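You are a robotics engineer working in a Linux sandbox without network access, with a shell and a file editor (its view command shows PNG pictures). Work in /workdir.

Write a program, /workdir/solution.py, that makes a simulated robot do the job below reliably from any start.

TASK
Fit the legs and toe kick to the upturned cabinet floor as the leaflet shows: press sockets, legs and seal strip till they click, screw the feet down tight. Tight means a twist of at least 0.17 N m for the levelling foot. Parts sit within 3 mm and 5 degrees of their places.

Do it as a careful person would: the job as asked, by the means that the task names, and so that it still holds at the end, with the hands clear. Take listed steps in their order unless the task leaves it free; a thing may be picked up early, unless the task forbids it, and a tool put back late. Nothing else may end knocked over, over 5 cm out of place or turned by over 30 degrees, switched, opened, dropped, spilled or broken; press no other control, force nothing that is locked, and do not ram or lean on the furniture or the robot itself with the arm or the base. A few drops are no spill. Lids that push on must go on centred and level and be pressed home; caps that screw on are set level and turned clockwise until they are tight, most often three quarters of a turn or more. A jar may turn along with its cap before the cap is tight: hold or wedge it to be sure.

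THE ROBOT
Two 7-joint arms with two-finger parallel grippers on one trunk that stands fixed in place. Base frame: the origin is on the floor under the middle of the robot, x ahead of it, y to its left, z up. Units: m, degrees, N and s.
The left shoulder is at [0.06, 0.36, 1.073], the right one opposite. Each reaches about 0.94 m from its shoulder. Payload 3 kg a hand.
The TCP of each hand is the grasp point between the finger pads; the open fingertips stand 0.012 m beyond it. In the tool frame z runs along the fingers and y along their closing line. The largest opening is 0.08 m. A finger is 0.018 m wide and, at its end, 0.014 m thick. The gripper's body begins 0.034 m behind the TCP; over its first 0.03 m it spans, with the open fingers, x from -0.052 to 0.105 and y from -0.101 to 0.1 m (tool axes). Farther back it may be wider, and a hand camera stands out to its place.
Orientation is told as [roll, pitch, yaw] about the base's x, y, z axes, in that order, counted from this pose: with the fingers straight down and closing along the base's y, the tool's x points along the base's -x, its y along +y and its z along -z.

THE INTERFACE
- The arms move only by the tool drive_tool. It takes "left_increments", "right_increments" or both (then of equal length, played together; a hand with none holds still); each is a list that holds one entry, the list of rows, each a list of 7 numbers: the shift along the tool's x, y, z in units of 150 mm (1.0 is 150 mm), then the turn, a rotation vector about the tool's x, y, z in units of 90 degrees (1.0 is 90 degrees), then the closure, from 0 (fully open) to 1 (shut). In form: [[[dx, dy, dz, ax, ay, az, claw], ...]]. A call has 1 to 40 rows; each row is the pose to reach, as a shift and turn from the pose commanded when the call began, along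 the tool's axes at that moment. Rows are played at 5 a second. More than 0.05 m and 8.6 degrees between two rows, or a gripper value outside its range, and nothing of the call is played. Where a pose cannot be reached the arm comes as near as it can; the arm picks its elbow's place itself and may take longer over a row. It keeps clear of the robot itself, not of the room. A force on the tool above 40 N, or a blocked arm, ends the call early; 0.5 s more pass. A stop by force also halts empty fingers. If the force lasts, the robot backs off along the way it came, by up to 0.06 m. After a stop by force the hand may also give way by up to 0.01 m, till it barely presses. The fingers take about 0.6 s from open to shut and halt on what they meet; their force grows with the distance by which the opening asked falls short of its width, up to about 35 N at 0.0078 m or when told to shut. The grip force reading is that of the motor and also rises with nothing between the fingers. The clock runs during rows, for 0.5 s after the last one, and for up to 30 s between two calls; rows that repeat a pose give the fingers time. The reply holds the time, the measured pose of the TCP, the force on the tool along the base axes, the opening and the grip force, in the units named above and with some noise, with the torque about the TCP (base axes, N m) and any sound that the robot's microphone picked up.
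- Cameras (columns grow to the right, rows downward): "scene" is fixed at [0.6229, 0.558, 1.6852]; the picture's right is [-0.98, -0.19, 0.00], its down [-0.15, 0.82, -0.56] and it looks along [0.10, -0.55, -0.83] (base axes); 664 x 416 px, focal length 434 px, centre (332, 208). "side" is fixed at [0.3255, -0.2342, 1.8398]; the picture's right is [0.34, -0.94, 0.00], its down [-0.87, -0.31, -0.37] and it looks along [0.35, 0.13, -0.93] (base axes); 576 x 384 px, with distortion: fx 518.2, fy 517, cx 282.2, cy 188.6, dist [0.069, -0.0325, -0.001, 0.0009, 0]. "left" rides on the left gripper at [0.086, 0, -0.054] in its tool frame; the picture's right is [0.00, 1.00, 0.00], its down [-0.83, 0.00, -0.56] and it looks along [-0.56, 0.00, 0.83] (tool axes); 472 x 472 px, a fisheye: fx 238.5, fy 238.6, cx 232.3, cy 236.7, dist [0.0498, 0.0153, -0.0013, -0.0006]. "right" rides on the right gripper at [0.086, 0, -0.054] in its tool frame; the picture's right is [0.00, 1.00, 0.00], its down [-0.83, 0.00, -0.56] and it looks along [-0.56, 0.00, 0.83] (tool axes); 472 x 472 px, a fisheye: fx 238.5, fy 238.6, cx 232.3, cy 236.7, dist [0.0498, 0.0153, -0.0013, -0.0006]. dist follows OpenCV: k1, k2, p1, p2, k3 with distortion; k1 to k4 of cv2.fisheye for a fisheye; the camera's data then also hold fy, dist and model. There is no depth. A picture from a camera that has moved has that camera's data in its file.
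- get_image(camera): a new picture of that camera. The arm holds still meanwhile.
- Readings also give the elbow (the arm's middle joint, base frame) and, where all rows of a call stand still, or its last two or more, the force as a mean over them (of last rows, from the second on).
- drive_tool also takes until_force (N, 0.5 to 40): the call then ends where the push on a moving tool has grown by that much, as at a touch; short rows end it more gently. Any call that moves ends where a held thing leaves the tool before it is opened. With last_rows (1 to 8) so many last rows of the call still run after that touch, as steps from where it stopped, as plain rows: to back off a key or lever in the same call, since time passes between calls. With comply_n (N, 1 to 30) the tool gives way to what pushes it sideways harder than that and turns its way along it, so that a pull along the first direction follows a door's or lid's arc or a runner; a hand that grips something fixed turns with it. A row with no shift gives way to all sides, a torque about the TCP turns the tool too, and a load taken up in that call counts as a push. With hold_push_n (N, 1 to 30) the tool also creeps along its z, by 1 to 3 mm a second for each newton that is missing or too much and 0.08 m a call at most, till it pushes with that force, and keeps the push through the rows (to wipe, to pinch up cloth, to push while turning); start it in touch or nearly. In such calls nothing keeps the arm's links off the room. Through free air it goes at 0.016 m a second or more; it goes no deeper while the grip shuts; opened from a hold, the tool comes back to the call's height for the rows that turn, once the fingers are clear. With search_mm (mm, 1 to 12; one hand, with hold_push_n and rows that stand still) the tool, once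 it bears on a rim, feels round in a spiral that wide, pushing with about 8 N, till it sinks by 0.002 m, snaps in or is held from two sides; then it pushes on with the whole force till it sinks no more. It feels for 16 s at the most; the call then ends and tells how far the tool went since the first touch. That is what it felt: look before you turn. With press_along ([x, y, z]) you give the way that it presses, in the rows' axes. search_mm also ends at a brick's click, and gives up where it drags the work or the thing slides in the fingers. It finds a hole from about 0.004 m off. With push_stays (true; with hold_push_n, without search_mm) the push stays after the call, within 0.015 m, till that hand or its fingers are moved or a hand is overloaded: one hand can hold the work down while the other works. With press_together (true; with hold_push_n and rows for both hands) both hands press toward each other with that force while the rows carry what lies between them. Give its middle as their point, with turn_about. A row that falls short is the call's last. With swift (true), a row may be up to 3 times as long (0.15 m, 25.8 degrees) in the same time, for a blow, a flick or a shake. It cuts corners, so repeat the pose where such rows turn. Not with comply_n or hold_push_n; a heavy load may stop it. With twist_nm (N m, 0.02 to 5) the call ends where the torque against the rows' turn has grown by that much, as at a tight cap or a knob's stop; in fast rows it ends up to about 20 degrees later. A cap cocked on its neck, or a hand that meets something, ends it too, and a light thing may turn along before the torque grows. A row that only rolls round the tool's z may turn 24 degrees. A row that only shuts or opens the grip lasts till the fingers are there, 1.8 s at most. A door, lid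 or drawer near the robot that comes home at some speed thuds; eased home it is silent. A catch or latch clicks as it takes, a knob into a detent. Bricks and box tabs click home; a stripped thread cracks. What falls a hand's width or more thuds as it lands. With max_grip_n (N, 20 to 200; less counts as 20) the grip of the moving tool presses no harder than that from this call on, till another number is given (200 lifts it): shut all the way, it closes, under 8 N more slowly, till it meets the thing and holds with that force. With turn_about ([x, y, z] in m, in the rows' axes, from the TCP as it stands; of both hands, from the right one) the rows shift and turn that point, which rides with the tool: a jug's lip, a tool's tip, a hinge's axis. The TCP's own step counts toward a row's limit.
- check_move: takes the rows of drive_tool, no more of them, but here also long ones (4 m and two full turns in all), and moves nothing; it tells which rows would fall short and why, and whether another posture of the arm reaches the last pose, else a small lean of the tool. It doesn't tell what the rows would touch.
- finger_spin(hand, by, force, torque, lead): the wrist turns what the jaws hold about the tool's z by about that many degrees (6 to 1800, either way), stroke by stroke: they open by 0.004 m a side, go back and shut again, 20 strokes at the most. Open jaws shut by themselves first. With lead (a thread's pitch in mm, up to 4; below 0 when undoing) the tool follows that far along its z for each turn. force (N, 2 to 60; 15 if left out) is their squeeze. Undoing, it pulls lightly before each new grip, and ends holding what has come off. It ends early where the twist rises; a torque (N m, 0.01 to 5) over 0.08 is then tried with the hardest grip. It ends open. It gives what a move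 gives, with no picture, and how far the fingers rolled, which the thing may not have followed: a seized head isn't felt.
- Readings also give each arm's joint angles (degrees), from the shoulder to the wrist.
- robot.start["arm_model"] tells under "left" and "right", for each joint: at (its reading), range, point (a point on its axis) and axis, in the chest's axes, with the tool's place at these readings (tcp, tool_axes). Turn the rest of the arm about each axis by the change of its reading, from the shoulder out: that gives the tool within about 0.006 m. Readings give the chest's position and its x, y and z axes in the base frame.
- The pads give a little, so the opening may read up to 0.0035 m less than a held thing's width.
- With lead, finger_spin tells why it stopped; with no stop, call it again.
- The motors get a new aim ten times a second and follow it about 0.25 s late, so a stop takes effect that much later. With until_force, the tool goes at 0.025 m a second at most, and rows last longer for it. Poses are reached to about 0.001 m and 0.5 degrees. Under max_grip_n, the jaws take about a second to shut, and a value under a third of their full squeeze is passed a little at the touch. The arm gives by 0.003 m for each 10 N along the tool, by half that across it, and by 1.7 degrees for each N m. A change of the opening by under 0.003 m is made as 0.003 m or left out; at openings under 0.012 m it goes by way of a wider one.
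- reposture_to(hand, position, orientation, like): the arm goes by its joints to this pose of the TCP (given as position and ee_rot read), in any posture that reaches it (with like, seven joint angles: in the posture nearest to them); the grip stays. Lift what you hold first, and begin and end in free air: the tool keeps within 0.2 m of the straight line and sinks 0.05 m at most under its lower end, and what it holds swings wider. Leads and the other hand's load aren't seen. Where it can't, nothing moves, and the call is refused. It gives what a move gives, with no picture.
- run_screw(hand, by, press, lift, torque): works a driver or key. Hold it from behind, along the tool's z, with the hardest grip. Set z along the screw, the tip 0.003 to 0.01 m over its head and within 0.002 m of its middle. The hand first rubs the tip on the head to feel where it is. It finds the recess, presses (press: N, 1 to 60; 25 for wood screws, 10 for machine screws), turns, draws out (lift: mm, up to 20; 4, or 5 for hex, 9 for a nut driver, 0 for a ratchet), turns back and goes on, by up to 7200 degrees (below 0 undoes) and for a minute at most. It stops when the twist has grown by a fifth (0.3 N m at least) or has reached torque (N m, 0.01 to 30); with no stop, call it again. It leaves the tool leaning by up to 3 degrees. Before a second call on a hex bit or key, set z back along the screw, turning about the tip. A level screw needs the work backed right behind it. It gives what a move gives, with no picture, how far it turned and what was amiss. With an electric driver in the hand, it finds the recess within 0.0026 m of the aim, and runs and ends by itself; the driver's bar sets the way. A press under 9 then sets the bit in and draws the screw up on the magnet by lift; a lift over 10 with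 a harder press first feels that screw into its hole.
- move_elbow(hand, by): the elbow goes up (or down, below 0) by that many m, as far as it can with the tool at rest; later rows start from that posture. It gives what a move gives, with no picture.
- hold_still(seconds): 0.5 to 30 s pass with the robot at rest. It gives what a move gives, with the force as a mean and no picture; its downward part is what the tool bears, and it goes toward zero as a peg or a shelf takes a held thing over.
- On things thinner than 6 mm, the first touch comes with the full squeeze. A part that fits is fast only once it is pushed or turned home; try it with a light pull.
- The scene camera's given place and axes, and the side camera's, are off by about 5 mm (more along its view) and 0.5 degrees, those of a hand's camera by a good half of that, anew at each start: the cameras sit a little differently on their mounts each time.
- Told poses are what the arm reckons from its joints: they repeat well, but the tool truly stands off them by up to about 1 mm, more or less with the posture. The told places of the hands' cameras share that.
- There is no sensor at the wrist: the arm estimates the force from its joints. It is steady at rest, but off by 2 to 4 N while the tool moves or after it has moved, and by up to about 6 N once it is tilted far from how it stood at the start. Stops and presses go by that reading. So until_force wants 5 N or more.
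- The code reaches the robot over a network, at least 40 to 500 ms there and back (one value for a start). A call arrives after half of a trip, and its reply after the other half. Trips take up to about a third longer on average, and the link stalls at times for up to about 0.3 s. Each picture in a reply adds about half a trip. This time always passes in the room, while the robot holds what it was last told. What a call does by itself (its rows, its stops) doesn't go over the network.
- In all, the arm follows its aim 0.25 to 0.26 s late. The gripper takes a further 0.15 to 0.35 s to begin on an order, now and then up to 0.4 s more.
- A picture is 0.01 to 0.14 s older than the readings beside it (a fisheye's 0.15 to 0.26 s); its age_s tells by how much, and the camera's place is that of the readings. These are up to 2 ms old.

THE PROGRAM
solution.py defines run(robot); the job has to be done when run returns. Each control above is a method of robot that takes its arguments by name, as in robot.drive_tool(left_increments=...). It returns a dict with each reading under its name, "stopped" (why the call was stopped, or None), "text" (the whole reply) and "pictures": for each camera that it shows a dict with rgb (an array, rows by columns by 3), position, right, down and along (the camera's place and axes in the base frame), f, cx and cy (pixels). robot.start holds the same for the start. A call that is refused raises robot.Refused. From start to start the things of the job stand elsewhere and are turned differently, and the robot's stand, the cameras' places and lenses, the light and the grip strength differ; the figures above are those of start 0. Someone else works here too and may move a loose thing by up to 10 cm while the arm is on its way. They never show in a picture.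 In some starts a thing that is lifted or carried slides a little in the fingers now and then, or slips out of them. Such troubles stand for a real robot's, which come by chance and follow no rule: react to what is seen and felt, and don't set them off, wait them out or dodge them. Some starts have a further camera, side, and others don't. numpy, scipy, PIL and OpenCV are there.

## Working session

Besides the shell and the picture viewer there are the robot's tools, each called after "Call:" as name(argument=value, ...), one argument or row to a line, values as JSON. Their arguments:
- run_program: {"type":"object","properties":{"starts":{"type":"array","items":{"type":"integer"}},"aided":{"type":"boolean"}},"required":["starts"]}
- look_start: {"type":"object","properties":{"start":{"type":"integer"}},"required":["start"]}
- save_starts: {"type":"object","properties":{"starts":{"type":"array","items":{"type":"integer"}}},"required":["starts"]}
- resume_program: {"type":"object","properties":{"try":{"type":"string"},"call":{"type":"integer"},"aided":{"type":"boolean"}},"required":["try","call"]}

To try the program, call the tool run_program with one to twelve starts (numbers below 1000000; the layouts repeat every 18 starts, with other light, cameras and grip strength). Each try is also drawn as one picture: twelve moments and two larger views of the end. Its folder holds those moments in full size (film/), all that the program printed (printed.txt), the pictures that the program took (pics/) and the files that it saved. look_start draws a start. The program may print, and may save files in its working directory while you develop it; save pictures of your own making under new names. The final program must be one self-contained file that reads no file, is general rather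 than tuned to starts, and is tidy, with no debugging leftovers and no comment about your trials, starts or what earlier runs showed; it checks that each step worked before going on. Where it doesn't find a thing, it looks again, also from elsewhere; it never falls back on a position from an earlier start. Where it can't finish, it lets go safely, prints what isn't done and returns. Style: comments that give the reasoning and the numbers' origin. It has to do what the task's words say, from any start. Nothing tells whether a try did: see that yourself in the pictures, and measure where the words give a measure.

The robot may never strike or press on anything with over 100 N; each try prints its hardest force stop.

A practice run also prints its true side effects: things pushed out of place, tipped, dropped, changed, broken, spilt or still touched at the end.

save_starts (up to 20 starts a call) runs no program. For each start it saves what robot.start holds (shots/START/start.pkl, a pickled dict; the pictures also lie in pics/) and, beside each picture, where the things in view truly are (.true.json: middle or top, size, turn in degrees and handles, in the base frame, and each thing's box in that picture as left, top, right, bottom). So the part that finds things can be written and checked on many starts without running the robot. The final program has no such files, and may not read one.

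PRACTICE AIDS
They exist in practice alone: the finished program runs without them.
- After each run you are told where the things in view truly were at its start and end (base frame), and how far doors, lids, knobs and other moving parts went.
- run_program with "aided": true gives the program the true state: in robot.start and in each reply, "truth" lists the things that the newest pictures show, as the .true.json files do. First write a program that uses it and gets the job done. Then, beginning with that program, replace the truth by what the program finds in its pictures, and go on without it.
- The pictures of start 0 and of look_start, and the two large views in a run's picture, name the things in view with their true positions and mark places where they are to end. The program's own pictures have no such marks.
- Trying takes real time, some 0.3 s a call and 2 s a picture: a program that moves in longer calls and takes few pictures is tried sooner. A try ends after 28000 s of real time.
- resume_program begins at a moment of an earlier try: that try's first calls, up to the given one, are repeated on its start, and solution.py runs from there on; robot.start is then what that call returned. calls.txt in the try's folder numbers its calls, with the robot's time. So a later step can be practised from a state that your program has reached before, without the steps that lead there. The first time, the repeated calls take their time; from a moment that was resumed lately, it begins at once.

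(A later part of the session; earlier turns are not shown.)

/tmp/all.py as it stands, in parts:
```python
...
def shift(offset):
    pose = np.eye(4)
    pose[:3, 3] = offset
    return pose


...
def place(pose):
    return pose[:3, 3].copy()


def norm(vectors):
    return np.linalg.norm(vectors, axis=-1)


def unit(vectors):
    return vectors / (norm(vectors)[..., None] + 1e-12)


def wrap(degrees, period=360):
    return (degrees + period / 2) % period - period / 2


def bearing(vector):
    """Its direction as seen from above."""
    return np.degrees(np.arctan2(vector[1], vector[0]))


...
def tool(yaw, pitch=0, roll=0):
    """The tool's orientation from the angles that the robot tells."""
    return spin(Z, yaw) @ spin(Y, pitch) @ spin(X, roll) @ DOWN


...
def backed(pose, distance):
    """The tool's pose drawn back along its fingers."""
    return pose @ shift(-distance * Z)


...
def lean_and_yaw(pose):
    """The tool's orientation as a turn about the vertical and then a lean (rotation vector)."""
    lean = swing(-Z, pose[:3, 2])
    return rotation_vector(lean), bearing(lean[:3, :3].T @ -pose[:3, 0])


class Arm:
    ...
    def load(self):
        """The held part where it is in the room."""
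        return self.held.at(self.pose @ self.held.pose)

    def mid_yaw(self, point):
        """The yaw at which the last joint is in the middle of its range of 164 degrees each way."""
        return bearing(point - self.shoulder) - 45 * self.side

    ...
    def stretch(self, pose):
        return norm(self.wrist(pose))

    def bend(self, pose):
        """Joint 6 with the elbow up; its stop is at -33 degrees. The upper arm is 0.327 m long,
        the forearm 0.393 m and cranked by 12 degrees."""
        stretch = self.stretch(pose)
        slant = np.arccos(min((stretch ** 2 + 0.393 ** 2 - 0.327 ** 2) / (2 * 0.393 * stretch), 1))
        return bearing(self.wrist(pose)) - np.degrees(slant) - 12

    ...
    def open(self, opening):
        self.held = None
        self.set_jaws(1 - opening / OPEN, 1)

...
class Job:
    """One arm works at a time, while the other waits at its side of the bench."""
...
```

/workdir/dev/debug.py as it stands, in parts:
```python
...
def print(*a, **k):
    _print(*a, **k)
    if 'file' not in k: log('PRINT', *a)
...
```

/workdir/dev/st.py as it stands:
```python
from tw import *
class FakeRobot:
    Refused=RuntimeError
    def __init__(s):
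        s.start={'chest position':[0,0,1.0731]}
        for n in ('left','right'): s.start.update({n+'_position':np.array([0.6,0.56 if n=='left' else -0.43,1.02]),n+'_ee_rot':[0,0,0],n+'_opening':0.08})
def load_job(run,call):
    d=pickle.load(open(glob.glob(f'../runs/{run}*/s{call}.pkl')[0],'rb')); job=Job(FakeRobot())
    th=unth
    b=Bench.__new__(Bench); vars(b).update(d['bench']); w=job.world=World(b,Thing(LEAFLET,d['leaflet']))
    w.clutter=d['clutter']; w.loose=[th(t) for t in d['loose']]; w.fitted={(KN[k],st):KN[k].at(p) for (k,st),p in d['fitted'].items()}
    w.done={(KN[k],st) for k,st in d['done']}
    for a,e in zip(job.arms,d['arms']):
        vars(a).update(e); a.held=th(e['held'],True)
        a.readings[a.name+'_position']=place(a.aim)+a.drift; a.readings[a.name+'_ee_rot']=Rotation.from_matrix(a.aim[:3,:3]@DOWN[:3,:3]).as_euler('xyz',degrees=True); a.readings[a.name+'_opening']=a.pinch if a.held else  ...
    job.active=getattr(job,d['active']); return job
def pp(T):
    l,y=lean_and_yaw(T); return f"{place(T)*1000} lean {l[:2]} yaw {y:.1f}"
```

```bash
cd /workdir/dev; W=300 ./C 061_start136 805 865 | sed "s/{'stops so far[^}]*}//; s/ T \[[^]]*\]//" | grep -v 'choose_grasp list\|choose_grasp None' | head -90
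```

```text
[ 805 1920.9] look 89 right 
[ 805 1920.9] fit sight_foot [89] 1 step [-0.19 -0.22 -4.02 0. 0. 0. ] spread [0.2 0.31 0.4 0. 0. 0. ] seen 1.00 sup 0.76
[ 805 1920.9] ADVANCE seal strip None
[ 805 1920.9] found 
[ 805 1920.9] < choose_grasp Grasp(right seal strip@[ 773.1 -478.8 730.8] g0 [ 727.19 -475.98 734.3 ] lean [0. 0.] yaw -3.5 cost 12) 0.3s 
[ 805 1920.9] > take Grasp(right seal strip@[ 773.1 -478.8 730.8] g0 [ 727.19 -475.98 734.3 ] lean [0. 0.] yaw -3.5 cost 12)
[ 806 1924.9] . r 6 [ 665.5 -263.8 891.6] [0.1, -0.3, 51.9] F [1.2, -2.0, 2.7] o 0.0342 0.1 J [ 0 25 10 113 -6 42 -39] Ey -0.35 sw 4  
[ 807 1926.8] . r 6 [ 694.6 -361.4 880.4] [-0.2, 0.0, 26.4] F [1.3, -0.4, 2.2] o 0.0342 0.0 J [ -3 29 3 108 -2 43 -25] Ey -0.37 sw 1  
[ 808 1928.7] . r 6 [ 722.8 -459.4 870.2] [-0.1, 0.0, 0.7] F [2.2, 0.0, 2.9] o 0.0342 0.1 J [ -6 35 -3 99 2 46 -11] Ey -0.39 sw -2  
[ 809 1930.1] . r 3 [ 727.3 -475.9 863.9] [-0.2, 0.0, -3.2] F [1.0, -1.4, 2.0] o 0.0342 0.0 J [-6 37 -4 97 3 46 -8] Ey -0.39 sw -2  
[ 810 1930.1] look 90 right 
[ 811 1932.4] . r 6 [ 725.3 -475.6 779.3] [-0.2, 0.0, -3.2] F [0.0, -1.0, 2.6] o 0.0342 0.0 J [-7 46 -3 96 4 38 -9] Ey -0.4 sw -2  
[ 812 1935.1] . r 10 {'until_force': 7} [ 725.5 -475.4 734.3] [-0.2, 0.1, -3.7] F [1.2, -2.0, 2.3] o 0.0342 0.0 J [-7 51 -3 93 4 36 -8] Ey -0.4 sw -2  
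[ 813 1936.6] . r 2 {'max_grip_n': 200} [ 725.4 -475.4 734.3] [-0.2, 0.1, -3.7] F [1.2, -2.0, 2.4] o 0.02 45.7 J [-7 51 -3 93 4 36 -8] Ey -0.4 sw -2  
[ 814 1938.4] . r 5 [ 724.9 -442.7 770.5] [-0.2, 0.1, -3.7] F [0.8, -1.9, 2.5] o 0.02 45.8 J [-4 46 -3 97 4 37 -6] Ey -0.39 sw -2  
[ 815 1938.4] look 91 right HELD r seal strip err(tool) [-0.2 0.7 -0.1] tilt 0 vs 0 yaw -0
[ 815 1938.4] hold 91 seal strip moved [-0.1 0.2 -1.1] 0.2 sup 0.97
[ 815 1938.4] ADVANCE seal strip None
[ 815 1938.4] > install right None [ 604.44 -132.36 821.67] lean [-0.17 -0. ] yaw 89.8 0
[ 815 1938.4] > set_on right None [ 604.44 -132.36 821.67] lean [-0.17 -0. ] yaw 89.8
[ 816 1940.5] . r 6 [ 710.3 -406.6 785.4] [0.1, -0.1, 7.4] F [-0.2, -1.3, 1.9] o 0.0 32.6 J [ -3 42 -1 102 1 36 -12] Ey -0.38 sw 0  STOP  4 (right hand): the held thing left the tool; the commanded pose is now the measured one
[ 816 1940.5] PRINT Trouble: the seal strip slipped out of the right hand.
[ 816 1940.5] > back_off
[ 817 1941.8] . r 1 [ 710.4 -406.6 785.6] [0.1, -0.1, 7.3] F [-0.3, -1.6, 1.9] o 0.035 0.0 J [ -3 42 -1 102 1 36 -12] Ey -0.38 sw 0  
[ 818 1944.5] . r 10 {'until_force': 7} [ 709.9 -406.5 835.1] [0.1, -0.1, 7.3] F [0.1, -1.7, -0.2] o 0.035 0.1 J [ -3 36 -1 104 1 40 -12] Ey -0.38 sw 0  
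[ 818 1944.5] ADVANCE seal strip None
[ 818 1944.5] > survey right [686.39 -86.39 738.3 ] lean [0. 0.] yaw 179.9 tuple
[ 819 1946.8] . r 8 [ 656.4 -396.7 988.2] [-0.1, 10.1, 0.2] F [2.4, -2.4, 3.0] o 0.035 0.0 J [ -1 19 -2 104 0 67 -4] Ey -0.37 sw -1  
[ 820 1946.8] look 92 right 
[ 821 1949.5] . r 8 [ 816.3 -396.3 988.5] [0.1, 0.0, -0.1] F [-0.3, -1.6, 0.6] o 0.035 0.0 J [-2 44 -2 65 1 71 -3] Ey -0.37 sw -1  
[ 822 1949.5] look 93 right 
[ 823 1951.7] . r 6 [ 791.9 -417.8 988.5] [-2.9, 2.7, 31.3] F [1.4, 0.1, 3.1] o 0.035 0.1 J [ -5 39 2 74 -5 68 -33] Ey -0.38 sw 1  
[ 824 1953.8] . r 6 [ 761.2 -442.5 988.7] [-1.2, 8.9, 68.5] F [2.3, -0.5, 2.5] o 0.035 0.1 J [ -9 33 5 83 -13 66 -67] Ey -0.39 sw 3  
[ 825 1955.1] . r 3 [ 756.6 -446. 988.3] [0.0, 9.8, 74.9] F [1.2, -0.9, 1.7] o 0.035 0.1 J [-10 33 6 84 -14 66 -73] Ey -0.39 sw 3  
[ 826 1955.1] look 94 right 
[ 826 1955.1] < survey list 0.1s 
[ 826 1955.1] found seal strip138@[ 762.8 -395.6 729.1] 0.78
[ 826 1955.1] found 
[ 826 1955.1] < choose_grasp Grasp(right seal strip138@[ 762.8 -395.6 729.1] g2 [ 808.77 -392.24 737.66] lean [6. 0.13] yaw 1.3 cost 55) 8.9s 
[ 826 1955.1] > take Grasp(right seal strip138@[ 762.8 -395.6 729.1] g2 [ 808.77 -392.24 737.66] lean [6. 0.13] yaw 1.3 cost 55)
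[ 827 1987.3] . r 6 [ 778.2 -425.9 958.7] [-1.1, 3.5, 44.1] F [0.7, -3.1, 4.2] o 0.0381 0.0 J [ -7 38 4 79 -6 64 -46] Ey -0.39 sw 2  
[ 828 1989.2] . r 6 [ 803.9 -402.6 897.7] [4.5, -0.4, 7.3] F [-0.4, -1.3, 3.2] o 0.0381 0.1 J [ -5 47 1 74 4 60 -14] Ey -0.38 sw 1  
[ 829 1990.8] . r 4 [ 808.9 -398.8 866.6] [5.7, 0.1, 1.4] F [-0.5, -1.4, 2.0] o 0.0381 0.0 J [-5 50 1 72 6 58 -9] Ey -0.38 sw 0  
[ 830 1990.8] look 95 right 
[ 831 1993.4] . r 6 [ 808.7 -397.1 781.9] [6.1, -0.1, 1.4] F [0.2, -0.8, 2.1] o 0.0381 0.1 J [ -5 59 1 70 6 52 -10] Ey -0.38 sw 1  
[ 832 1995.9] . r 9 {'until_force': 7} [ 809.2 -391.8 737.4] [6.1, -0.1, 1.4] F [1.0, -1.5, 2.7] o 0.0381 0.0 J [-4 64 1 67 6 50 -9] Ey -0.38 sw 1  
[ 833 1997.4] . r 2 {'max_grip_n': 200} [ 809.2 -391.8 737.6] [6.1, -0.1, 1.4] F [1.0, -1.5, 2.8] o 0.0219 46.1 J [-4 64 1 67 6 49 -9] Ey -0.38 sw 1  
[ 834 1999.1] . r 5 [ 808.3 -391.9 774. ] [6.1, -0.1, 1.4] F [-0.1, -1.0, 1.0] o 0.0218 46.1 J [-4 60 1 70 6 51 -9] Ey -0.38 sw 1  
[ 835 1999.1] look 96 right HELD r seal strip err(tool) [0.4 0.3 0.4] tilt 138 vs 138 yaw -0
[ 835 1999.1] hold 96 seal strip moved [-0. 0.5 -0.4] 0.1 sup 0.97
[ 835 1999.1] hold 96 seal strip moved [-0. -0.7 -0.4] 0.1 sup 0.96
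[ 835 1999.1] ADVANCE seal strip None
[ 835 1999.1] > hand_over right [ 640.4 -154.58 919.19] lean [66.02 0. ] yaw 179.8 Grasp(left seal strip66@[ 686.4 -146.4 918.3] g0 [ 732.39 -144.27 919.08] lean [-66.02 -0. ] yaw -179.8 cost 0)
[ 836 2001.8] . r 6 [ 779.8 -351.2 841.5] [14.0, -8.3, 31.0] F [1.5, -3.0, 1.1] o 0.0218 45.7 J [-13 48 13 83 8 52 -41] Ey -0.41 sw 10  
[ 837 2003.7] . r 6 [ 745.5 -301.8 886.4] [11.4, -26.9, 66.2] F [1.9, -2.4, 0.3] o 0.0218 46.2 J [-25 42 29 94 13 50 -80] Ey -0.44 sw 19  
[ 838 2004.9] . r move_elbow {'hand': 'right', 'by': 0.3} [ 745.4 -301.8 886.2] [11.4, -26.8, 66.1] F [1.6, -1.3, 0.4] o 0.0218 45.8 J [-18 40 20 94 21 52 -84] Ey -0.41 sw 13  
[ 839 2006.9] . r 6 [ 710.2 -252.7 908.7] [-13.1, -39.4, 110.6] F [1.5, -1.4, 0.4] o 0.0218 45.7 J [ -28 37 33 103 29 50 -126] Ey -0.43 sw 19  
[ 840 2008.1] . r move_elbow {'hand': 'right', 'by': 0.3} [ 710. -252.4 908.6] [-13.4, -39.2, 110.8] F [0.7, -2.1, 0.3] o 0.0218 46.0 J [ -20 34 25 102 36 52 -130] Ey -0.41 sw 14  
[ 841 2010.1] . r 6 [ 675.3 -204.5 938.6] [-47.4, -29.0, 156.0] F [0.9, -4.0, 0.6] o 0.0218 45.4 J [ -32 32 38 110 46 52 -173] Ey -0.43 sw 19  
[ 842 2011.3] . r move_elbow {'hand': 'right', 'by': 0.3} [ 675.2 -203.4 938.6] [-47.3, -29.1, 155.9] F [-0.3, -3.9, 0.5] o 0.0218 45.8 J [ -22 30 28 109 52 55 -176] Ey -0.41 sw 13  
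[ 843 2013.7] . r 8 [ 640.6 -154.2 922.5] [-66.0, -0.2, 180.0] F [0.1, -3.4, 0.3] o 0.0218 46.1 J [ -52 52 65 118 35 38 -208] Ey -0.53 sw 46 {'the right forearm leant on something, up to 18 N': '', 'stops so far': '2, the hardest at 40 N'} STOP  8 (right hand): the arm was bloc
[ 843 2013.7] PRINT Trouble: the right arm did not get there ( 8 (right hand): the arm was blocked; the commanded pose is now the measured one).
[ 843 2013.7] > back_off
[ 844 2014.7] . r move_elbow {'hand': 'right', 'by': 0.3} [ 640.5 -154.2 922.3] [-66.0, -0.3, 180.0] F [0.1, -3.4, 0.3] o 0.0218 45.8 J [ -52 52 64 118 35 38 -208] Ey -0.53 sw 45  
[ 845 2015.8] . r 3 [ 639.8 -153.3 928.1] [-66.0, -0.3, 179.9] F [1.8, -4.3, -0.8] o 0.0218 46.0 J [ -52 52 65 118 35 38 -207] Ey -0.53 sw 46 {'the right forearm leant on something, up to 11 N': '', 'stops so far': '3, the hardest at 40 N'} STOP  2 (right hand): the arm was bloc
[ 845 2015.8] ADVANCE seal strip None
[ 845 2015.8] > hand_over right [ 643.98 -145.73 937.89] lean [64.46 0. ] yaw 153.7 Grasp(left seal strip72@[ 686.4 -146.4 918.3] g0 [ 727.17 -153. 901.07] lean [-64.46 0. ] yaw -162.7 cost 0)
[ 846 2017.2] . r move_elbow {'hand': 'right', 'by': 0.3} [ 640. -153.1 928.8] [-66.0, -0.3, 180.0] F [1.3, -3.3, 0.9] o 0.0218 45.4 J [ -52 51 65 118 36 39 -208] Ey -0.52 sw 44  
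[ 847 2018.4] . r 8 [ 640.5 -153.5 939.4] [-65.8, -0.5, 179.9] F [0.3, -2.7, -1.3] o 0.0218 45.4 J [ -53 51 66 118 34 38 -206] Ey -0.53 sw 45 {'the right forearm leant on something, up to 22 N': '', 'stops so far': '4, the hardest at 40 N'} STOP  3 (right hand): the arm was block
[ 847 2018.4] PRINT Trouble: the right arm did not get there ( 3 (right hand): the arm was blocked (forearm on something outside); the commanded pose is now the measured one).
[ 847 2018.4] > back_off
[ 848 2019.4] . r move_elbow {'hand': 'right', 'by': 0.3} [ 640.6 -153. 939.4] [-65.8, -0.5, 179.9] F [0.8, -2.7, 0.2] o 0.0218 46.1 J [ -52 49 65 118 37 39 -208] Ey -0.52 sw 43  
[ 849 2020.6] . r 3 [ 640.9 -152.6 970.8] [-65.5, -0.5, 179.8] F [1.4, -1.5, -0.3] o 0.0218 45.5 J [ -55 49 70 119 34 39 -202] Ey -0.53 sw 45 {'the right forearm leant on something, up to 21 N': '', 'stops so far': '5, the hardest at 40 N'} STOP  3 (right hand): the arm was bloc
[ 849 2020.6] ADVANCE seal strip None
[ 849 2020.6] > lay_down right None
[ 849 2020.6] < choose_grasp Grasp(right seal strip138@[651.8 164.5 729.1] g2 [605.78 162.17 737.66] lean [-6. 0.] yaw 0.0 cost 57) 22.8s 
[ 849 2020.6] < choose_grasp Grasp(right seal strip138@[631.8 184.5 729.1] g2 [600.87 150.31 737.66] lean [-4.24 -4.24] yaw 45.0 cost 53) 21.8s 
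[ 849 2020.6] < choose_grasp Grasp(right seal strip138@[611.8 204.5 729.1] g2 [590.76 163.47 737.66] lean [-3. -5.2] yaw 60.0 cost 52) 23.6s 
[ 850 2051.7] . r move_elbow {'hand': 'right', 'by': 0.3} [ 640.8 -152.5 970.5] [-65.6, -0.5, 179.9] F [0.1, -1.8, -0.2] o 0.0218 45.6 J [ -53 45 67 118 39 42 -206] Ey -0.51 sw 41  
[ 851 2053.7] . r 6 [631.2 -88.9 946.3] [-51.1, 10.4, -173.2] F [-0.1, -2.9, 0.6] o 0.011 46.7 J [ -46 49 69 121 14 26 -195] Ey -0.49 sw 45  
[ 852 2055.0] . r move_elbow {'hand': 'right', 'by': 0.3} [630.7 -88.9 946.8] [-51.0, 9.9, -173.2] F [0.2, -2.7, 0.1] o 0.011 46.4 J [ -39 39 62 119 34 31 -208] Ey -0.45 sw 33  
[ 853 2056.9] . r 6 [615.7 5.7 902.2] [-26.7, 17.1, -154.4] F [-0.1, -2.5, 1.2] o 0.0109 46.2 J [ -15 38 47 115 2 22 -189] Ey -0.36 sw 27  
[ 854 2058.2] . r move_elbow {'hand': 'right', 'by': 0.3} [615.4 6.5 901.8] [-26.8, 17.1, -154.4] F [0.5, -2.3, 1.3] o 0.0109 45.8 J [ -5 33 38 114 18 23 -200] Ey -0.33 sw 20  
[ 855 2060.3] . r 6 [600.3 100.4 871.7] [-4.0, 10.8, -132.5] F [-0.1, -1.0, 1.7] o 0.0109 46.1 J [ 22 40 20 98 -12 35 -182] Ey -0.24 sw 13  
[ 856 2062.3] . r 6 [589.8 163.5 796.9] [5.9, 0.2, -120.1] F [0.6, -0.6, 2.2] o 0.0109 46.5 J [ 35 56 14 75 -23 50 -182] Ey -0.17 sw 12  
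[ 857 2063.7] . r 3 [590.6 163.8 767.3] [5.9, 0.2, -120.1] F [0.1, -0.1, 2.9] o 0.0109 46.6 J [ 36 60 14 73 -24 48 -181] Ey -0.16 sw 12  
[ 858 2067.1] . r 20 {'until_force': 5} [590.6 164.6 747.2] [5.9, 0.3, -120.2] F [0.0, 0.0, 3.4] o 0.0006 46.4 J [ 36 62 14 72 -24 47 -181] Ey -0.16 sw 12  STOP  14 (right hand): touch
[ 858 2067.1] PRINT Trouble: the seal strip slipped out of the right hand.
[ 858 2067.1] > back_off
[ 859 2068.4] . r 1 [589.9 163.8 747. ] [5.9, 0.3, -120.1] F [0.3, 0.1, 2.9] o 0.0347 0.1 J [ 36 62 14 72 -24 47 -181] Ey -0.16 sw 12  
```

```bash
cd /workdir/dev; cat > t85.py <<'E'
from st import *
import re,os
rows=[]
pat=re.compile(r'^\[\s*(\d+)\s+[\d.]+\] \. ([lr]) .*?\[\s*(-?[\d.]+)\s+(-?[\d.]+)\s+(-?[\d.]+)\s*\] \[(-?[\d.]+), (-?[\d.]+), (-?[\d.]+)\] F .* J \[([^\]]*)\] Ey (-?[\d.]+) sw (-?\d+)')
for f in sorted(glob.glob('../runs/0[456]*/log.txt')):
    for line in open(f):
        m=pat.match(line)
        if m:
            g=m.groups(); rows.append((f.split('/')[2],int(g[0]),g[1],np.array(g[2:5],float)/1000,np.array(g[5:8],float),np.array(g[8].split(),float),float(g[9]),float(g[10])))
pickle.dump(rows,open('/tmp/rows.pkl','wb')); print(len(rows))
E
python3 t85.py; cat > t86.py <<'E'
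from st import *
rows=pickle.load(open('/tmp/rows.pkl','rb'))
job=Job(FakeRobot())
def exact(arm,pose):
    z=pose[:3,2]; p=place(backed(pose,0.207))-arm.shoulder
    line=unit(p); st=min(arm.stretch(pose),0.719)
    dip=np.arccos(min((st**2+0.393**2-0.327**2)/(2*0.393*st),1))+np.radians(12)
    # forearm
    u=unit(p-(p@z)*z)
    for _ in range(3):
        line=unit(p-0.088*u); d=unit(-Z+line[2]*line); f=np.cos(dip)*line+np.sin(dip)*d
        u=unit(f-(f@z)*z)
    return u@pose[:3,:3], np.degrees(np.arccos(f@z))
out=[]
for run,call,s,p,r,J,ey,sw in rows[::3]:
    arm=job.left if s=='l' else job.right
    pose=shift(p)@tool(*r[::-1]); lean,yaw=lean_and_yaw(pose)
    old=wrap(yaw-arm.mid_yaw(p))
    u,b=exact(arm,pose)
    new=wrap(bearing(u*[-1,1,1])*-1+45*arm.side)
    true=(J[6]+45)*arm.side
    n=unit(np.cross(Z,p-arm.shoulder))
    out.append((old,new,true,sw,np.degrees(np.arcsin(pose[:3,2]@n)),b,arm.bend(pose),arm.side,ey,J[4]))
out=np.array(out); np.save('/tmp/out.npy',out)
for lo,hi in ((0,10),(10,25),(25,40),(40,55),(55,90)):
    m=(abs(out[:,4])>=lo)&(abs(out[:,4])<hi)&(abs(out[:,3])<12)
    print(lo,hi,m.sum(),'old',np.percentile(abs(wrap(out[m,0]-out[m,2])),[50,90,99]),'new',np.percentile(abs(wrap(out[m,1]-out[m,2])),[50,90,99]))
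print(out[::4000])
E
python3 t86.py 2>&1 | head -50
```

```text
0
Traceback (most recent call last):
  File "/workdir/dev/t86.py", line 26, in <module>
    m=(abs(out[:,4])>=lo)&(abs(out[:,4])<hi)&(abs(out[:,3])<12)
           ~~~^^^^^
IndexError: too many indices for array: array is 1-dimensional, but 2 were indexed
```

```bash
cd /workdir/dev; grep -m3 ' \. r ' ../runs/061_start136/log.txt | cut -c1-260; ls -d ../runs/0[456]* | wc -l
```

```text
[   3    5.9]     . r 7  [ 509.8 -149.8 1080. ] [0.0, 0.0, -0.1] F [0.1, 0.1, 1.9] T [-0.06, -0.13, -0.02] o 0.08 0.0 J [ 10  -9  15 128   3  62  23] Ey -0.33 sw -2  
[   5    9.0]     . r 6  [599.5 -61.5 965.9] [0.0, 6.7, 0.2] F [-0.3, -0.5, 1.3] T [0.04, -0.12, -0.03] o 0.08 0.1 J [ 13  22  16 105  -3  60  30] Ey -0.29 sw 6  
[   6   10.5]     . r 4  [644.  -17.5 909.1] [0.1, 10.0, 0.3] F [-0.2, -1.5, 1.8] T [0.02, -0.05, -0.07] o 0.08 0.0 J [17 38 15 87 -5 65 32] Ey -0.26 sw 9  
110
```

```bash
cd /workdir/dev; sed -i 's/\\\] \\\. (\[lr\])/\\]\\s+\\. ([lr])/' t85.py; grep -n pat= t85.py | cut -c1-100; python3 t85.py;  python3 t86.py 2>&1 | head -50
```

```text
4:pat=re.compile(r'^\[\s*(\d+)\s+[\d.]+\]\s+\. ([lr]) .*?\[\s*(-?[\d.]+)\s+(-?[\d.]+)\s+(-?[\d.]+)\s
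68805
0 10 14459 old [ 3.62  9.34 18.28] new [ 3.17  8.53 16.29]
10 25 995 old [15.17 29.01 91.09] new [ 3.    8.45 15.48]
25 40 959 old [42.17 54.45 78.36] new [2.85 6.33 8.21]
40 55 385 old [52.59 64.06 71.86] new [3.34 6.07 7.03]
55 90 35 old [61.57 73.64 77.37] new [2.52 5.23 5.48]
[[-31.24 -30.98 -29.    -2.     0.22  43.85  43.85  -1.    -0.28   4.  ]
 [-59.21 -59.21 -59.     0.     0.    50.77  50.77  -1.    -0.29  -1.  ]
 [ 19.66  43.58  33.     8.    13.18  31.02  28.41  -1.    -0.32  11.  ]
 [ 40.61  40.71  34.    11.     0.11  52.92  52.92  -1.    -0.32 -13.  ]
 [ 40.81  41.1   35.    10.     0.31  53.11  53.11  -1.    -0.32 -12.  ]
 [-77.41 -77.25 -70.    -9.     0.14  45.9   45.9   -1.    -0.19  12.  ]]
```

```bash
cd /workdir/dev; cat > t87.py <<'E'
exec(open('t86.py').read().split('out=[]')[0])
import collections
seen=collections.OrderedDict()
for run,call,s,p,r,J,ey,sw in rows:
    if abs(J[6]+45)<135 and abs(sw)<28: continue
    arm=job.left if s=='l' else job.right
    pose=shift(p)@tool(*r[::-1]); lean,yaw=lean_and_yaw(pose)
    old=wrap(yaw-arm.mid_yaw(p))
    u,b=exact(arm,pose)
    new=wrap(bearing(u*[-1,1,1])*-1+45*arm.side)
    true=(J[6]+45)*arm.side
    if abs(new)>145 or abs(sw)>=28 or abs(true)>155:
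        seen.setdefault((run,call//12,s),[]).append(f"{run} {call} {s} p{(p*1000).round()} lean {norm(lean):.0f} old {old:.0f} new {new:.0f} true {true:.0f} sw {sw:.0f} ey {ey} J5 {J[4]:.0f} J6 {J[5]:.0f} b {b:.0f}/{arm.bend(pose):.0f}")
print(len(seen))
for k,v in seen.items():
    if k[0]>='053': print(len(v),max(v,key=lambda t:abs(float(t.split('new ')[1].split()[0]))))
E
python3 t87.py | head -90 | cut -c1-150
```

```text
1246
3 053_start79 369 r p[773.  11. 846.] lean 5 old -132 new -135 true -127 sw -28 ey -0.18 J5 24 J6 72 b 70/70
3 053_start79 459 r p[ 774. -179.  845.] lean 0 old -149 new -148 true -136 sw -20 ey -0.23 J5 26 J6 56 b 53/53
3 053_start79 474 r p[ 773. -180.  844.] lean 0 old -149 new -149 true -137 sw -20 ey -0.23 J5 25 J6 56 b 53/53
3 053_start79 489 r p[ 773. -180.  842.] lean 0 old -149 new -149 true -138 sw -18 ey -0.23 J5 23 J6 55 b 52/52
2 053_start79 504 r p[ 773. -180.  840.] lean 0 old -149 new -149 true -140 sw -15 ey -0.24 J5 19 J6 55 b 53/53
5 053_start79 621 r p[ 644. -177.  845.] lean 29 old -152 new -179 true -134 sw -64 ey -0.07 J5 43 J6 65 b 59/54
1 053_start79 625 r p[ 644. -180.  897.] lean 26 old -125 new -148 true -143 sw -7 ey -0.24 J5 -20 J6 58 b 60/56
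3 053_start80 481 r p[774.   9. 845.] lean 0 old -147 new -147 true -142 sw -19 ey -0.2 J5 19 J6 72 b 71/71
2 053_start80 495 r p[774.  11. 843.] lean 0 old -147 new -147 true -143 sw -14 ey -0.2 J5 15 J6 73 b 71/71
2 053_start80 508 r p[774.   9. 841.] lean 0 old -147 new -147 true -144 sw -12 ey -0.2 J5 13 J6 72 b 71/71
1 053_start80 546 r p[ 774. -180.  846.] lean 0 old -149 new -149 true -143 sw -10 ey -0.26 J5 12 J6 53 b 53/53
3 053_start80 559 r p[ 774. -180.  843.] lean 0 old -149 new -149 true -139 sw -16 ey -0.24 J5 20 J6 55 b 53/53
1 053_start80 575 r p[ 774. -180.  841.] lean 0 old -149 new -149 true -138 sw -19 ey -0.23 J5 23 J6 55 b 52/52
2 053_start80 576 r p[ 774. -180.  841.] lean 0 old -149 new -149 true -137 sw -19 ey -0.23 J5 23 J6 55 b 52/52
3 053_start80 590 r p[ 774. -180.  840.] lean 0 old -149 new -149 true -138 sw -18 ey -0.24 J5 22 J6 54 b 52/52
1 053_start80 707 r p[ 644. -179.  845.] lean 10 old -152 new -164 true -143 sw -22 ey -0.19 J5 19 J6 43 b 42/41
2 053_start80 708 r p[ 644. -179.  845.] lean 10 old -152 new -164 true -143 sw -22 ey -0.19 J5 18 J6 43 b 42/41
2 053_start80 722 r p[ 642. -181.  844.] lean 0 old -152 new -153 true -140 sw -11 ey -0.24 J5 18 J6 38 b 36/36
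2 053_start80 735 r p[ 643. -180.  841.] lean 0 old -152 new -151 true -140 sw -11 ey -0.24 J5 18 J6 38 b 36/36
2 053_start80 748 r p[ 643. -181.  839.] lean 0 old -151 new -151 true -140 sw -11 ey -0.24 J5 18 J6 38 b 36/36
1 053_start81 232 l p[687.  -8. 855.] lean 50 old -14 new -79 true -57 sw 36 ey 0.37 J5 29 J6 27 b 47/24
1 053_start81 242 l p[687.  -8. 854.] lean 50 old -14 new -79 true -58 sw 35 ey 0.37 J5 30 J6 28 b 47/24
2 053_start81 439 r p[773.  10. 844.] lean 0 old -148 new -148 true -144 sw -14 ey -0.2 J5 15 J6 73 b 72/72
2 053_start81 452 r p[773.  10. 842.] lean 0 old -147 new -147 true -143 sw -13 ey -0.2 J5 13 J6 71 b 70/70
2 053_start81 465 r p[773.   9. 840.] lean 0 old -147 new -148 true -144 sw -11 ey -0.2 J5 12 J6 71 b 71/71
2 053_start81 502 r p[ 773. -180.  846.] lean 1 old -149 new -149 true -140 sw -14 ey -0.25 J5 18 J6 54 b 53/53
3 053_start81 516 r p[ 773. -180.  843.] lean 0 old -149 new -149 true -137 sw -19 ey -0.23 J5 24 J6 55 b 53/53
3 053_start81 531 r p[ 773. -180.  842.] lean 0 old -149 new -149 true -139 sw -18 ey -0.24 J5 22 J6 55 b 53/53
2 053_start81 546 r p[ 772. -181.  840.] lean 0 old -149 new -149 true -140 sw -14 ey -0.25 J5 17 J6 53 b 52/52
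4 053_start81 657 r p[ 643. -180.  846.] lean 14 old -152 new -169 true -140 sw -32 ey -0.15 J5 26 J6 47 b 45/44
1 053_start82 320 l p[621. 144. 831.] lean 47 old -84 new 8 true -61 sw -46 ey 0.07 J5 8 J6 0 b 37/0
1 053_start82 338 l p[667.  64. 851.] lean 25 old 35 new -0 true 30 sw 28 ey 0.38 J5 -7 J6 31 b 37/30
2 053_start82 416 r p[772.  10. 845.] lean 0 old -147 new -147 true -143 sw -11 ey -0.2 J5 13 J6 70 b 69/69
2 053_start82 429 r p[773.  10. 843.] lean 0 old -147 new -147 true -144 sw -10 ey -0.2 J5 12 J6 70 b 70/70
1 053_start82 443 r p[772.   9. 840.] lean 0 old -147 new -147 true -144 sw -10 ey -0.2 J5 11 J6 71 b 70/70
1 053_start82 444 r p[772.   8. 839.] lean 0 old -147 new -147 true -144 sw -10 ey -0.2 J5 11 J6 70 b 70/70
3 053_start82 482 r p[ 773. -181.  844.] lean 0 old -149 new -149 true -136 sw -21 ey -0.23 J5 25 J6 56 b 53/53
3 053_start82 497 r p[ 772. -181.  843.] lean 0 old -149 new -149 true -137 sw -20 ey -0.23 J5 25 J6 55 b 53/53
3 053_start82 512 r p[ 772. -181.  841.] lean 0 old -149 new -149 true -137 sw -20 ey -0.23 J5 25 J6 55 b 52/52
1 053_start82 527 r p[ 772. -181.  839.] lean 0 old -149 new -149 true -136 sw -21 ey -0.23 J5 26 J6 55 b 52/52
2 053_start82 528 r p[ 772. -181.  839.] lean 0 old -149 new -149 true -136 sw -21 ey -0.23 J5 26 J6 55 b 52/52
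1 053_start82 575 r p[642.   8. 843.] lean 0 old -152 new -153 true -139 sw -18 ey -0.16 J5 24 J6 48 b 46/46
2 053_start82 576 r p[641.   7. 841.] lean 0 old -152 new -152 true -139 sw -18 ey -0.16 J5 24 J6 49 b 46/46
3 053_start82 590 r p[642.   9. 841.] lean 0 old -152 new -152 true -140 sw -16 ey -0.17 J5 21 J6 48 b 46/46
2 053_start82 605 r p[643.   9. 839.] lean 0 old -152 new -152 true -142 sw -12 ey -0.17 J5 17 J6 47 b 46/46
6 053_start82 645 r p[ 644. -178.  846.] lean 24 old -152 new -177 true -162 sw -19 ey -0.19 J5 -4 J6 50 b 54/50
1 053_start82 659 r p[ 642. -181.  843.] lean 0 old -152 new -152 true -137 sw -14 ey -0.23 J5 22 J6 39 b 37/37
1 053_start82 660 r p[ 642. -180.  843.] lean 0 old -152 new -152 true -137 sw -14 ey -0.23 J5 22 J6 39 b 37/37
2 053_start82 672 r p[ 643. -180.  841.] lean 0 old -152 new -152 true -139 sw -13 ey -0.23 J5 20 J6 39 b 37/37
2 053_start82 685 r p[ 643. -181.  839.] lean 0 old -152 new -152 true -139 sw -12 ey -0.24 J5 19 J6 38 b 36/36
2 053_start83 170 l p[684.   9. 820.] lean 47 old -13 new -78 true -58 sw 31 ey 0.36 J5 33 J6 27 b 45/23
4 053_start83 211 l p[779. 111. 798.] lean 10 old -146 new -149 true -136 sw 16 ey 0.31 J5 -21 J6 38 b 36/36
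6 053_start83 216 l p[785. 119. 799.] lean 14 old -147 new -161 true -149 sw 16 ey 0.32 J5 -5 J6 42 b 43/42
4 053_start83 307 l p[822. 349. 860.] lean 40 old -105 new -173 true -147 sw 17 ey 0.42 J5 37 J6 8 b 17/4
8 053_start83 320 l p[866. 241. 820.] lean 40 old -114 new -177 true -147 sw 15 ey 0.36 J5 26 J6 6 b 13/4
3 053_start83 506 r p[ 774. -178.  847.] lean 1 old -149 new -149 true -136 sw -22 ey -0.23 J5 28 J6 57 b 54/54
3 053_start83 522 r p[ 774. -179.  843.] lean 0 old -149 new -150 true -139 sw -16 ey -0.24 J5 20 J6 54 b 52/52
2 053_start83 538 r p[ 774. -179.  841.] lean 0 old -149 new -149 true -138 sw -19 ey -0.23 J5 23 J6 55 b 53/53
1 053_start83 540 r p[ 774. -179.  842.] lean 0 old -149 new -149 true -142 sw -12 ey -0.25 J5 14 J6 54 b 53/53
2 053_start83 553 r p[ 774. -179.  839.] lean 0 old -149 new -149 true -140 sw -15 ey -0.24 J5 18 J6 54 b 52/52
5 053_start83 667 r p[ 641. -177.  845.] lean 28 old -138 new -171 true -121 sw -59 ey -0.07 J5 43 J6 53 b 50/43
2 053_start84 177 l p[901. 231. 756.] lean 35 old -142 new -158 true -141 sw 10 ey 0.34 J5 -10 J6 12 b 12/12
1 053_start84 367 l p[686.  -6. 856.] lean 45 old -15 new -74 true -53 sw 30 ey 0.35 J5 29 J6 28 b 44/25
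1 053_start84 377 l p[686.  -6. 856.] lean 45 old -15 new -74 true -53 sw 30 ey 0.35 J5 29 J6 28 b 44/25
2 053_start84 442 r p[771.  11. 844.] lean 0 old -148 new -148 true -143 sw -15 ey -0.2 J5 16 J6 71 b 70/70
1 053_start84 455 r p[771.  11. 842.] lean 0 old -148 new -148 true -144 sw -12 ey -0.2 J5 13 J6 71 b 70/70
1 053_start84 456 r p[771.  11. 842.] lean 0 old -148 new -148 true -144 sw -12 ey -0.2 J5 13 J6 71 b 70/70
2 053_start84 468 r p[771.  12. 840.] lean 0 old -148 new -148 true -145 sw -12 ey -0.2 J5 12 J6 71 b 70/70
3 053_start84 507 r p[ 772. -178.  845.] lean 0 old -150 new -149 true -137 sw -20 ey -0.23 J5 25 J6 56 b 53/53
3 053_start84 522 r p[ 771. -180.  843.] lean 0 old -150 new -150 true -137 sw -20 ey -0.23 J5 25 J6 55 b 52/52
3 053_start84 537 r p[ 771. -180.  842.] lean 0 old -149 new -150 true -138 sw -18 ey -0.23 J5 23 J6 54 b 52/52
3 053_start84 554 r p[ 772. -180.  840.] lean 0 old -149 new -150 true -137 sw -21 ey -0.23 J5 26 J6 55 b 52/52
5 053_start84 669 r p[ 641. -178.  849.] lean 24 old -138 new -167 true -122 sw -50 ey -0.09 J5 37 J6 49 b 47/42
1 053_start85 175 r p[ 683. -107.  830.] lean 39 old 26 new 81 true 57 sw 29 ey -0.41 J5 20 J6 29 b 44/28
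6 053_start85 310 l p[931. 296. 739.] lean 48 old -152 new 146 true -158 sw 43 ey 0.39 J5 -32 J6 9 b 13/6
3 053_start85 312 l p[931. 296. 739.] lean 48 old -152 new 147 true -161 sw 40 ey 0.38 J5 -26 J6 8 b 13/7
3 053_start85 411 r p[773.  10. 844.] lean 0 old -147 new -147 true -142 sw -20 ey -0.2 J5 22 J6 72 b 70/70
2 053_start85 425 r p[774.   9. 844.] lean 0 old -147 new -147 true -144 sw -11 ey -0.2 J5 12 J6 71 b 70/70
2 053_start85 439 r p[773.   8. 841.] lean 0 old -147 new -147 true -144 sw -10 ey -0.2 J5 10 J6 70 b 70/70
2 053_start85 478 r p[ 773. -180.  846.] lean 0 old -149 new -149 true -137 sw -21 ey -0.23 J5 25 J6 56 b 53/53
1 053_start85 480 r p[ 773. -180.  846.] lean 0 old -149 new -149 true -140 sw -15 ey -0.24 J5 19 J6 54 b 53/53
3 053_start85 493 r p[ 772. -182.  844.] lean 0 old -149 new -149 true -137 sw -20 ey -0.23 J5 25 J6 56 b 53/53
3 053_start85 508 r p[ 773. -181.  841.] lean 0 old -149 new -149 true -138 sw -18 ey -0.24 J5 22 J6 55 b 52/52
3 053_start85 523 r p[ 773. -180.  839.] lean 0 old -150 new -150 true -138 sw -18 ey -0.24 J5 22 J6 55 b 52/52
1 053_start85 639 r p[ 643. -178.  846.] lean 14 old -137 new -157 true -151 sw -6 ey -0.26 J5 -13 J6 40 b 41/39
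1 053_start86 209 l p[688.  -9. 856.] lean 45 old -14 new -73 true -54 sw 28 ey 0.34 J5 31 J6 29 b 43/25
1 053_start86 219 l p[688.  -9. 856.] lean 45 old -14 new -73 true -54 sw 28 ey 0.34 J5 31 J6 29 b 43/25
1 053_start86 304 l p[681.  17. 866.] lean 38 old 2 new -48 true -25 sw 28 ey 0.36 J5 17 J6 29 b 41/28
2 053_start86 398 r p[772.  11. 844.] lean 0 old -147 new -147 true -143 sw -14 ey -0.2 J5 15 J6 71 b 70/70Traceback (most recent call last):
  File "/workdir/dev/t87.py", line 16, in <module>
    if k[0]>='053': print(len(v),max(v,key=lambda t:abs(float(t.split('new ')[1].split()[0]))))
                    ~~~~~^^^^^^^^^^^^^^^^^^^^^^^^^^^^^^^^^^^^^^^^^^^^^^^^^^^^^^^^^^^^^^^^^^^^^^
BrokenPipeError: [Errno 32] Broken pipe
```

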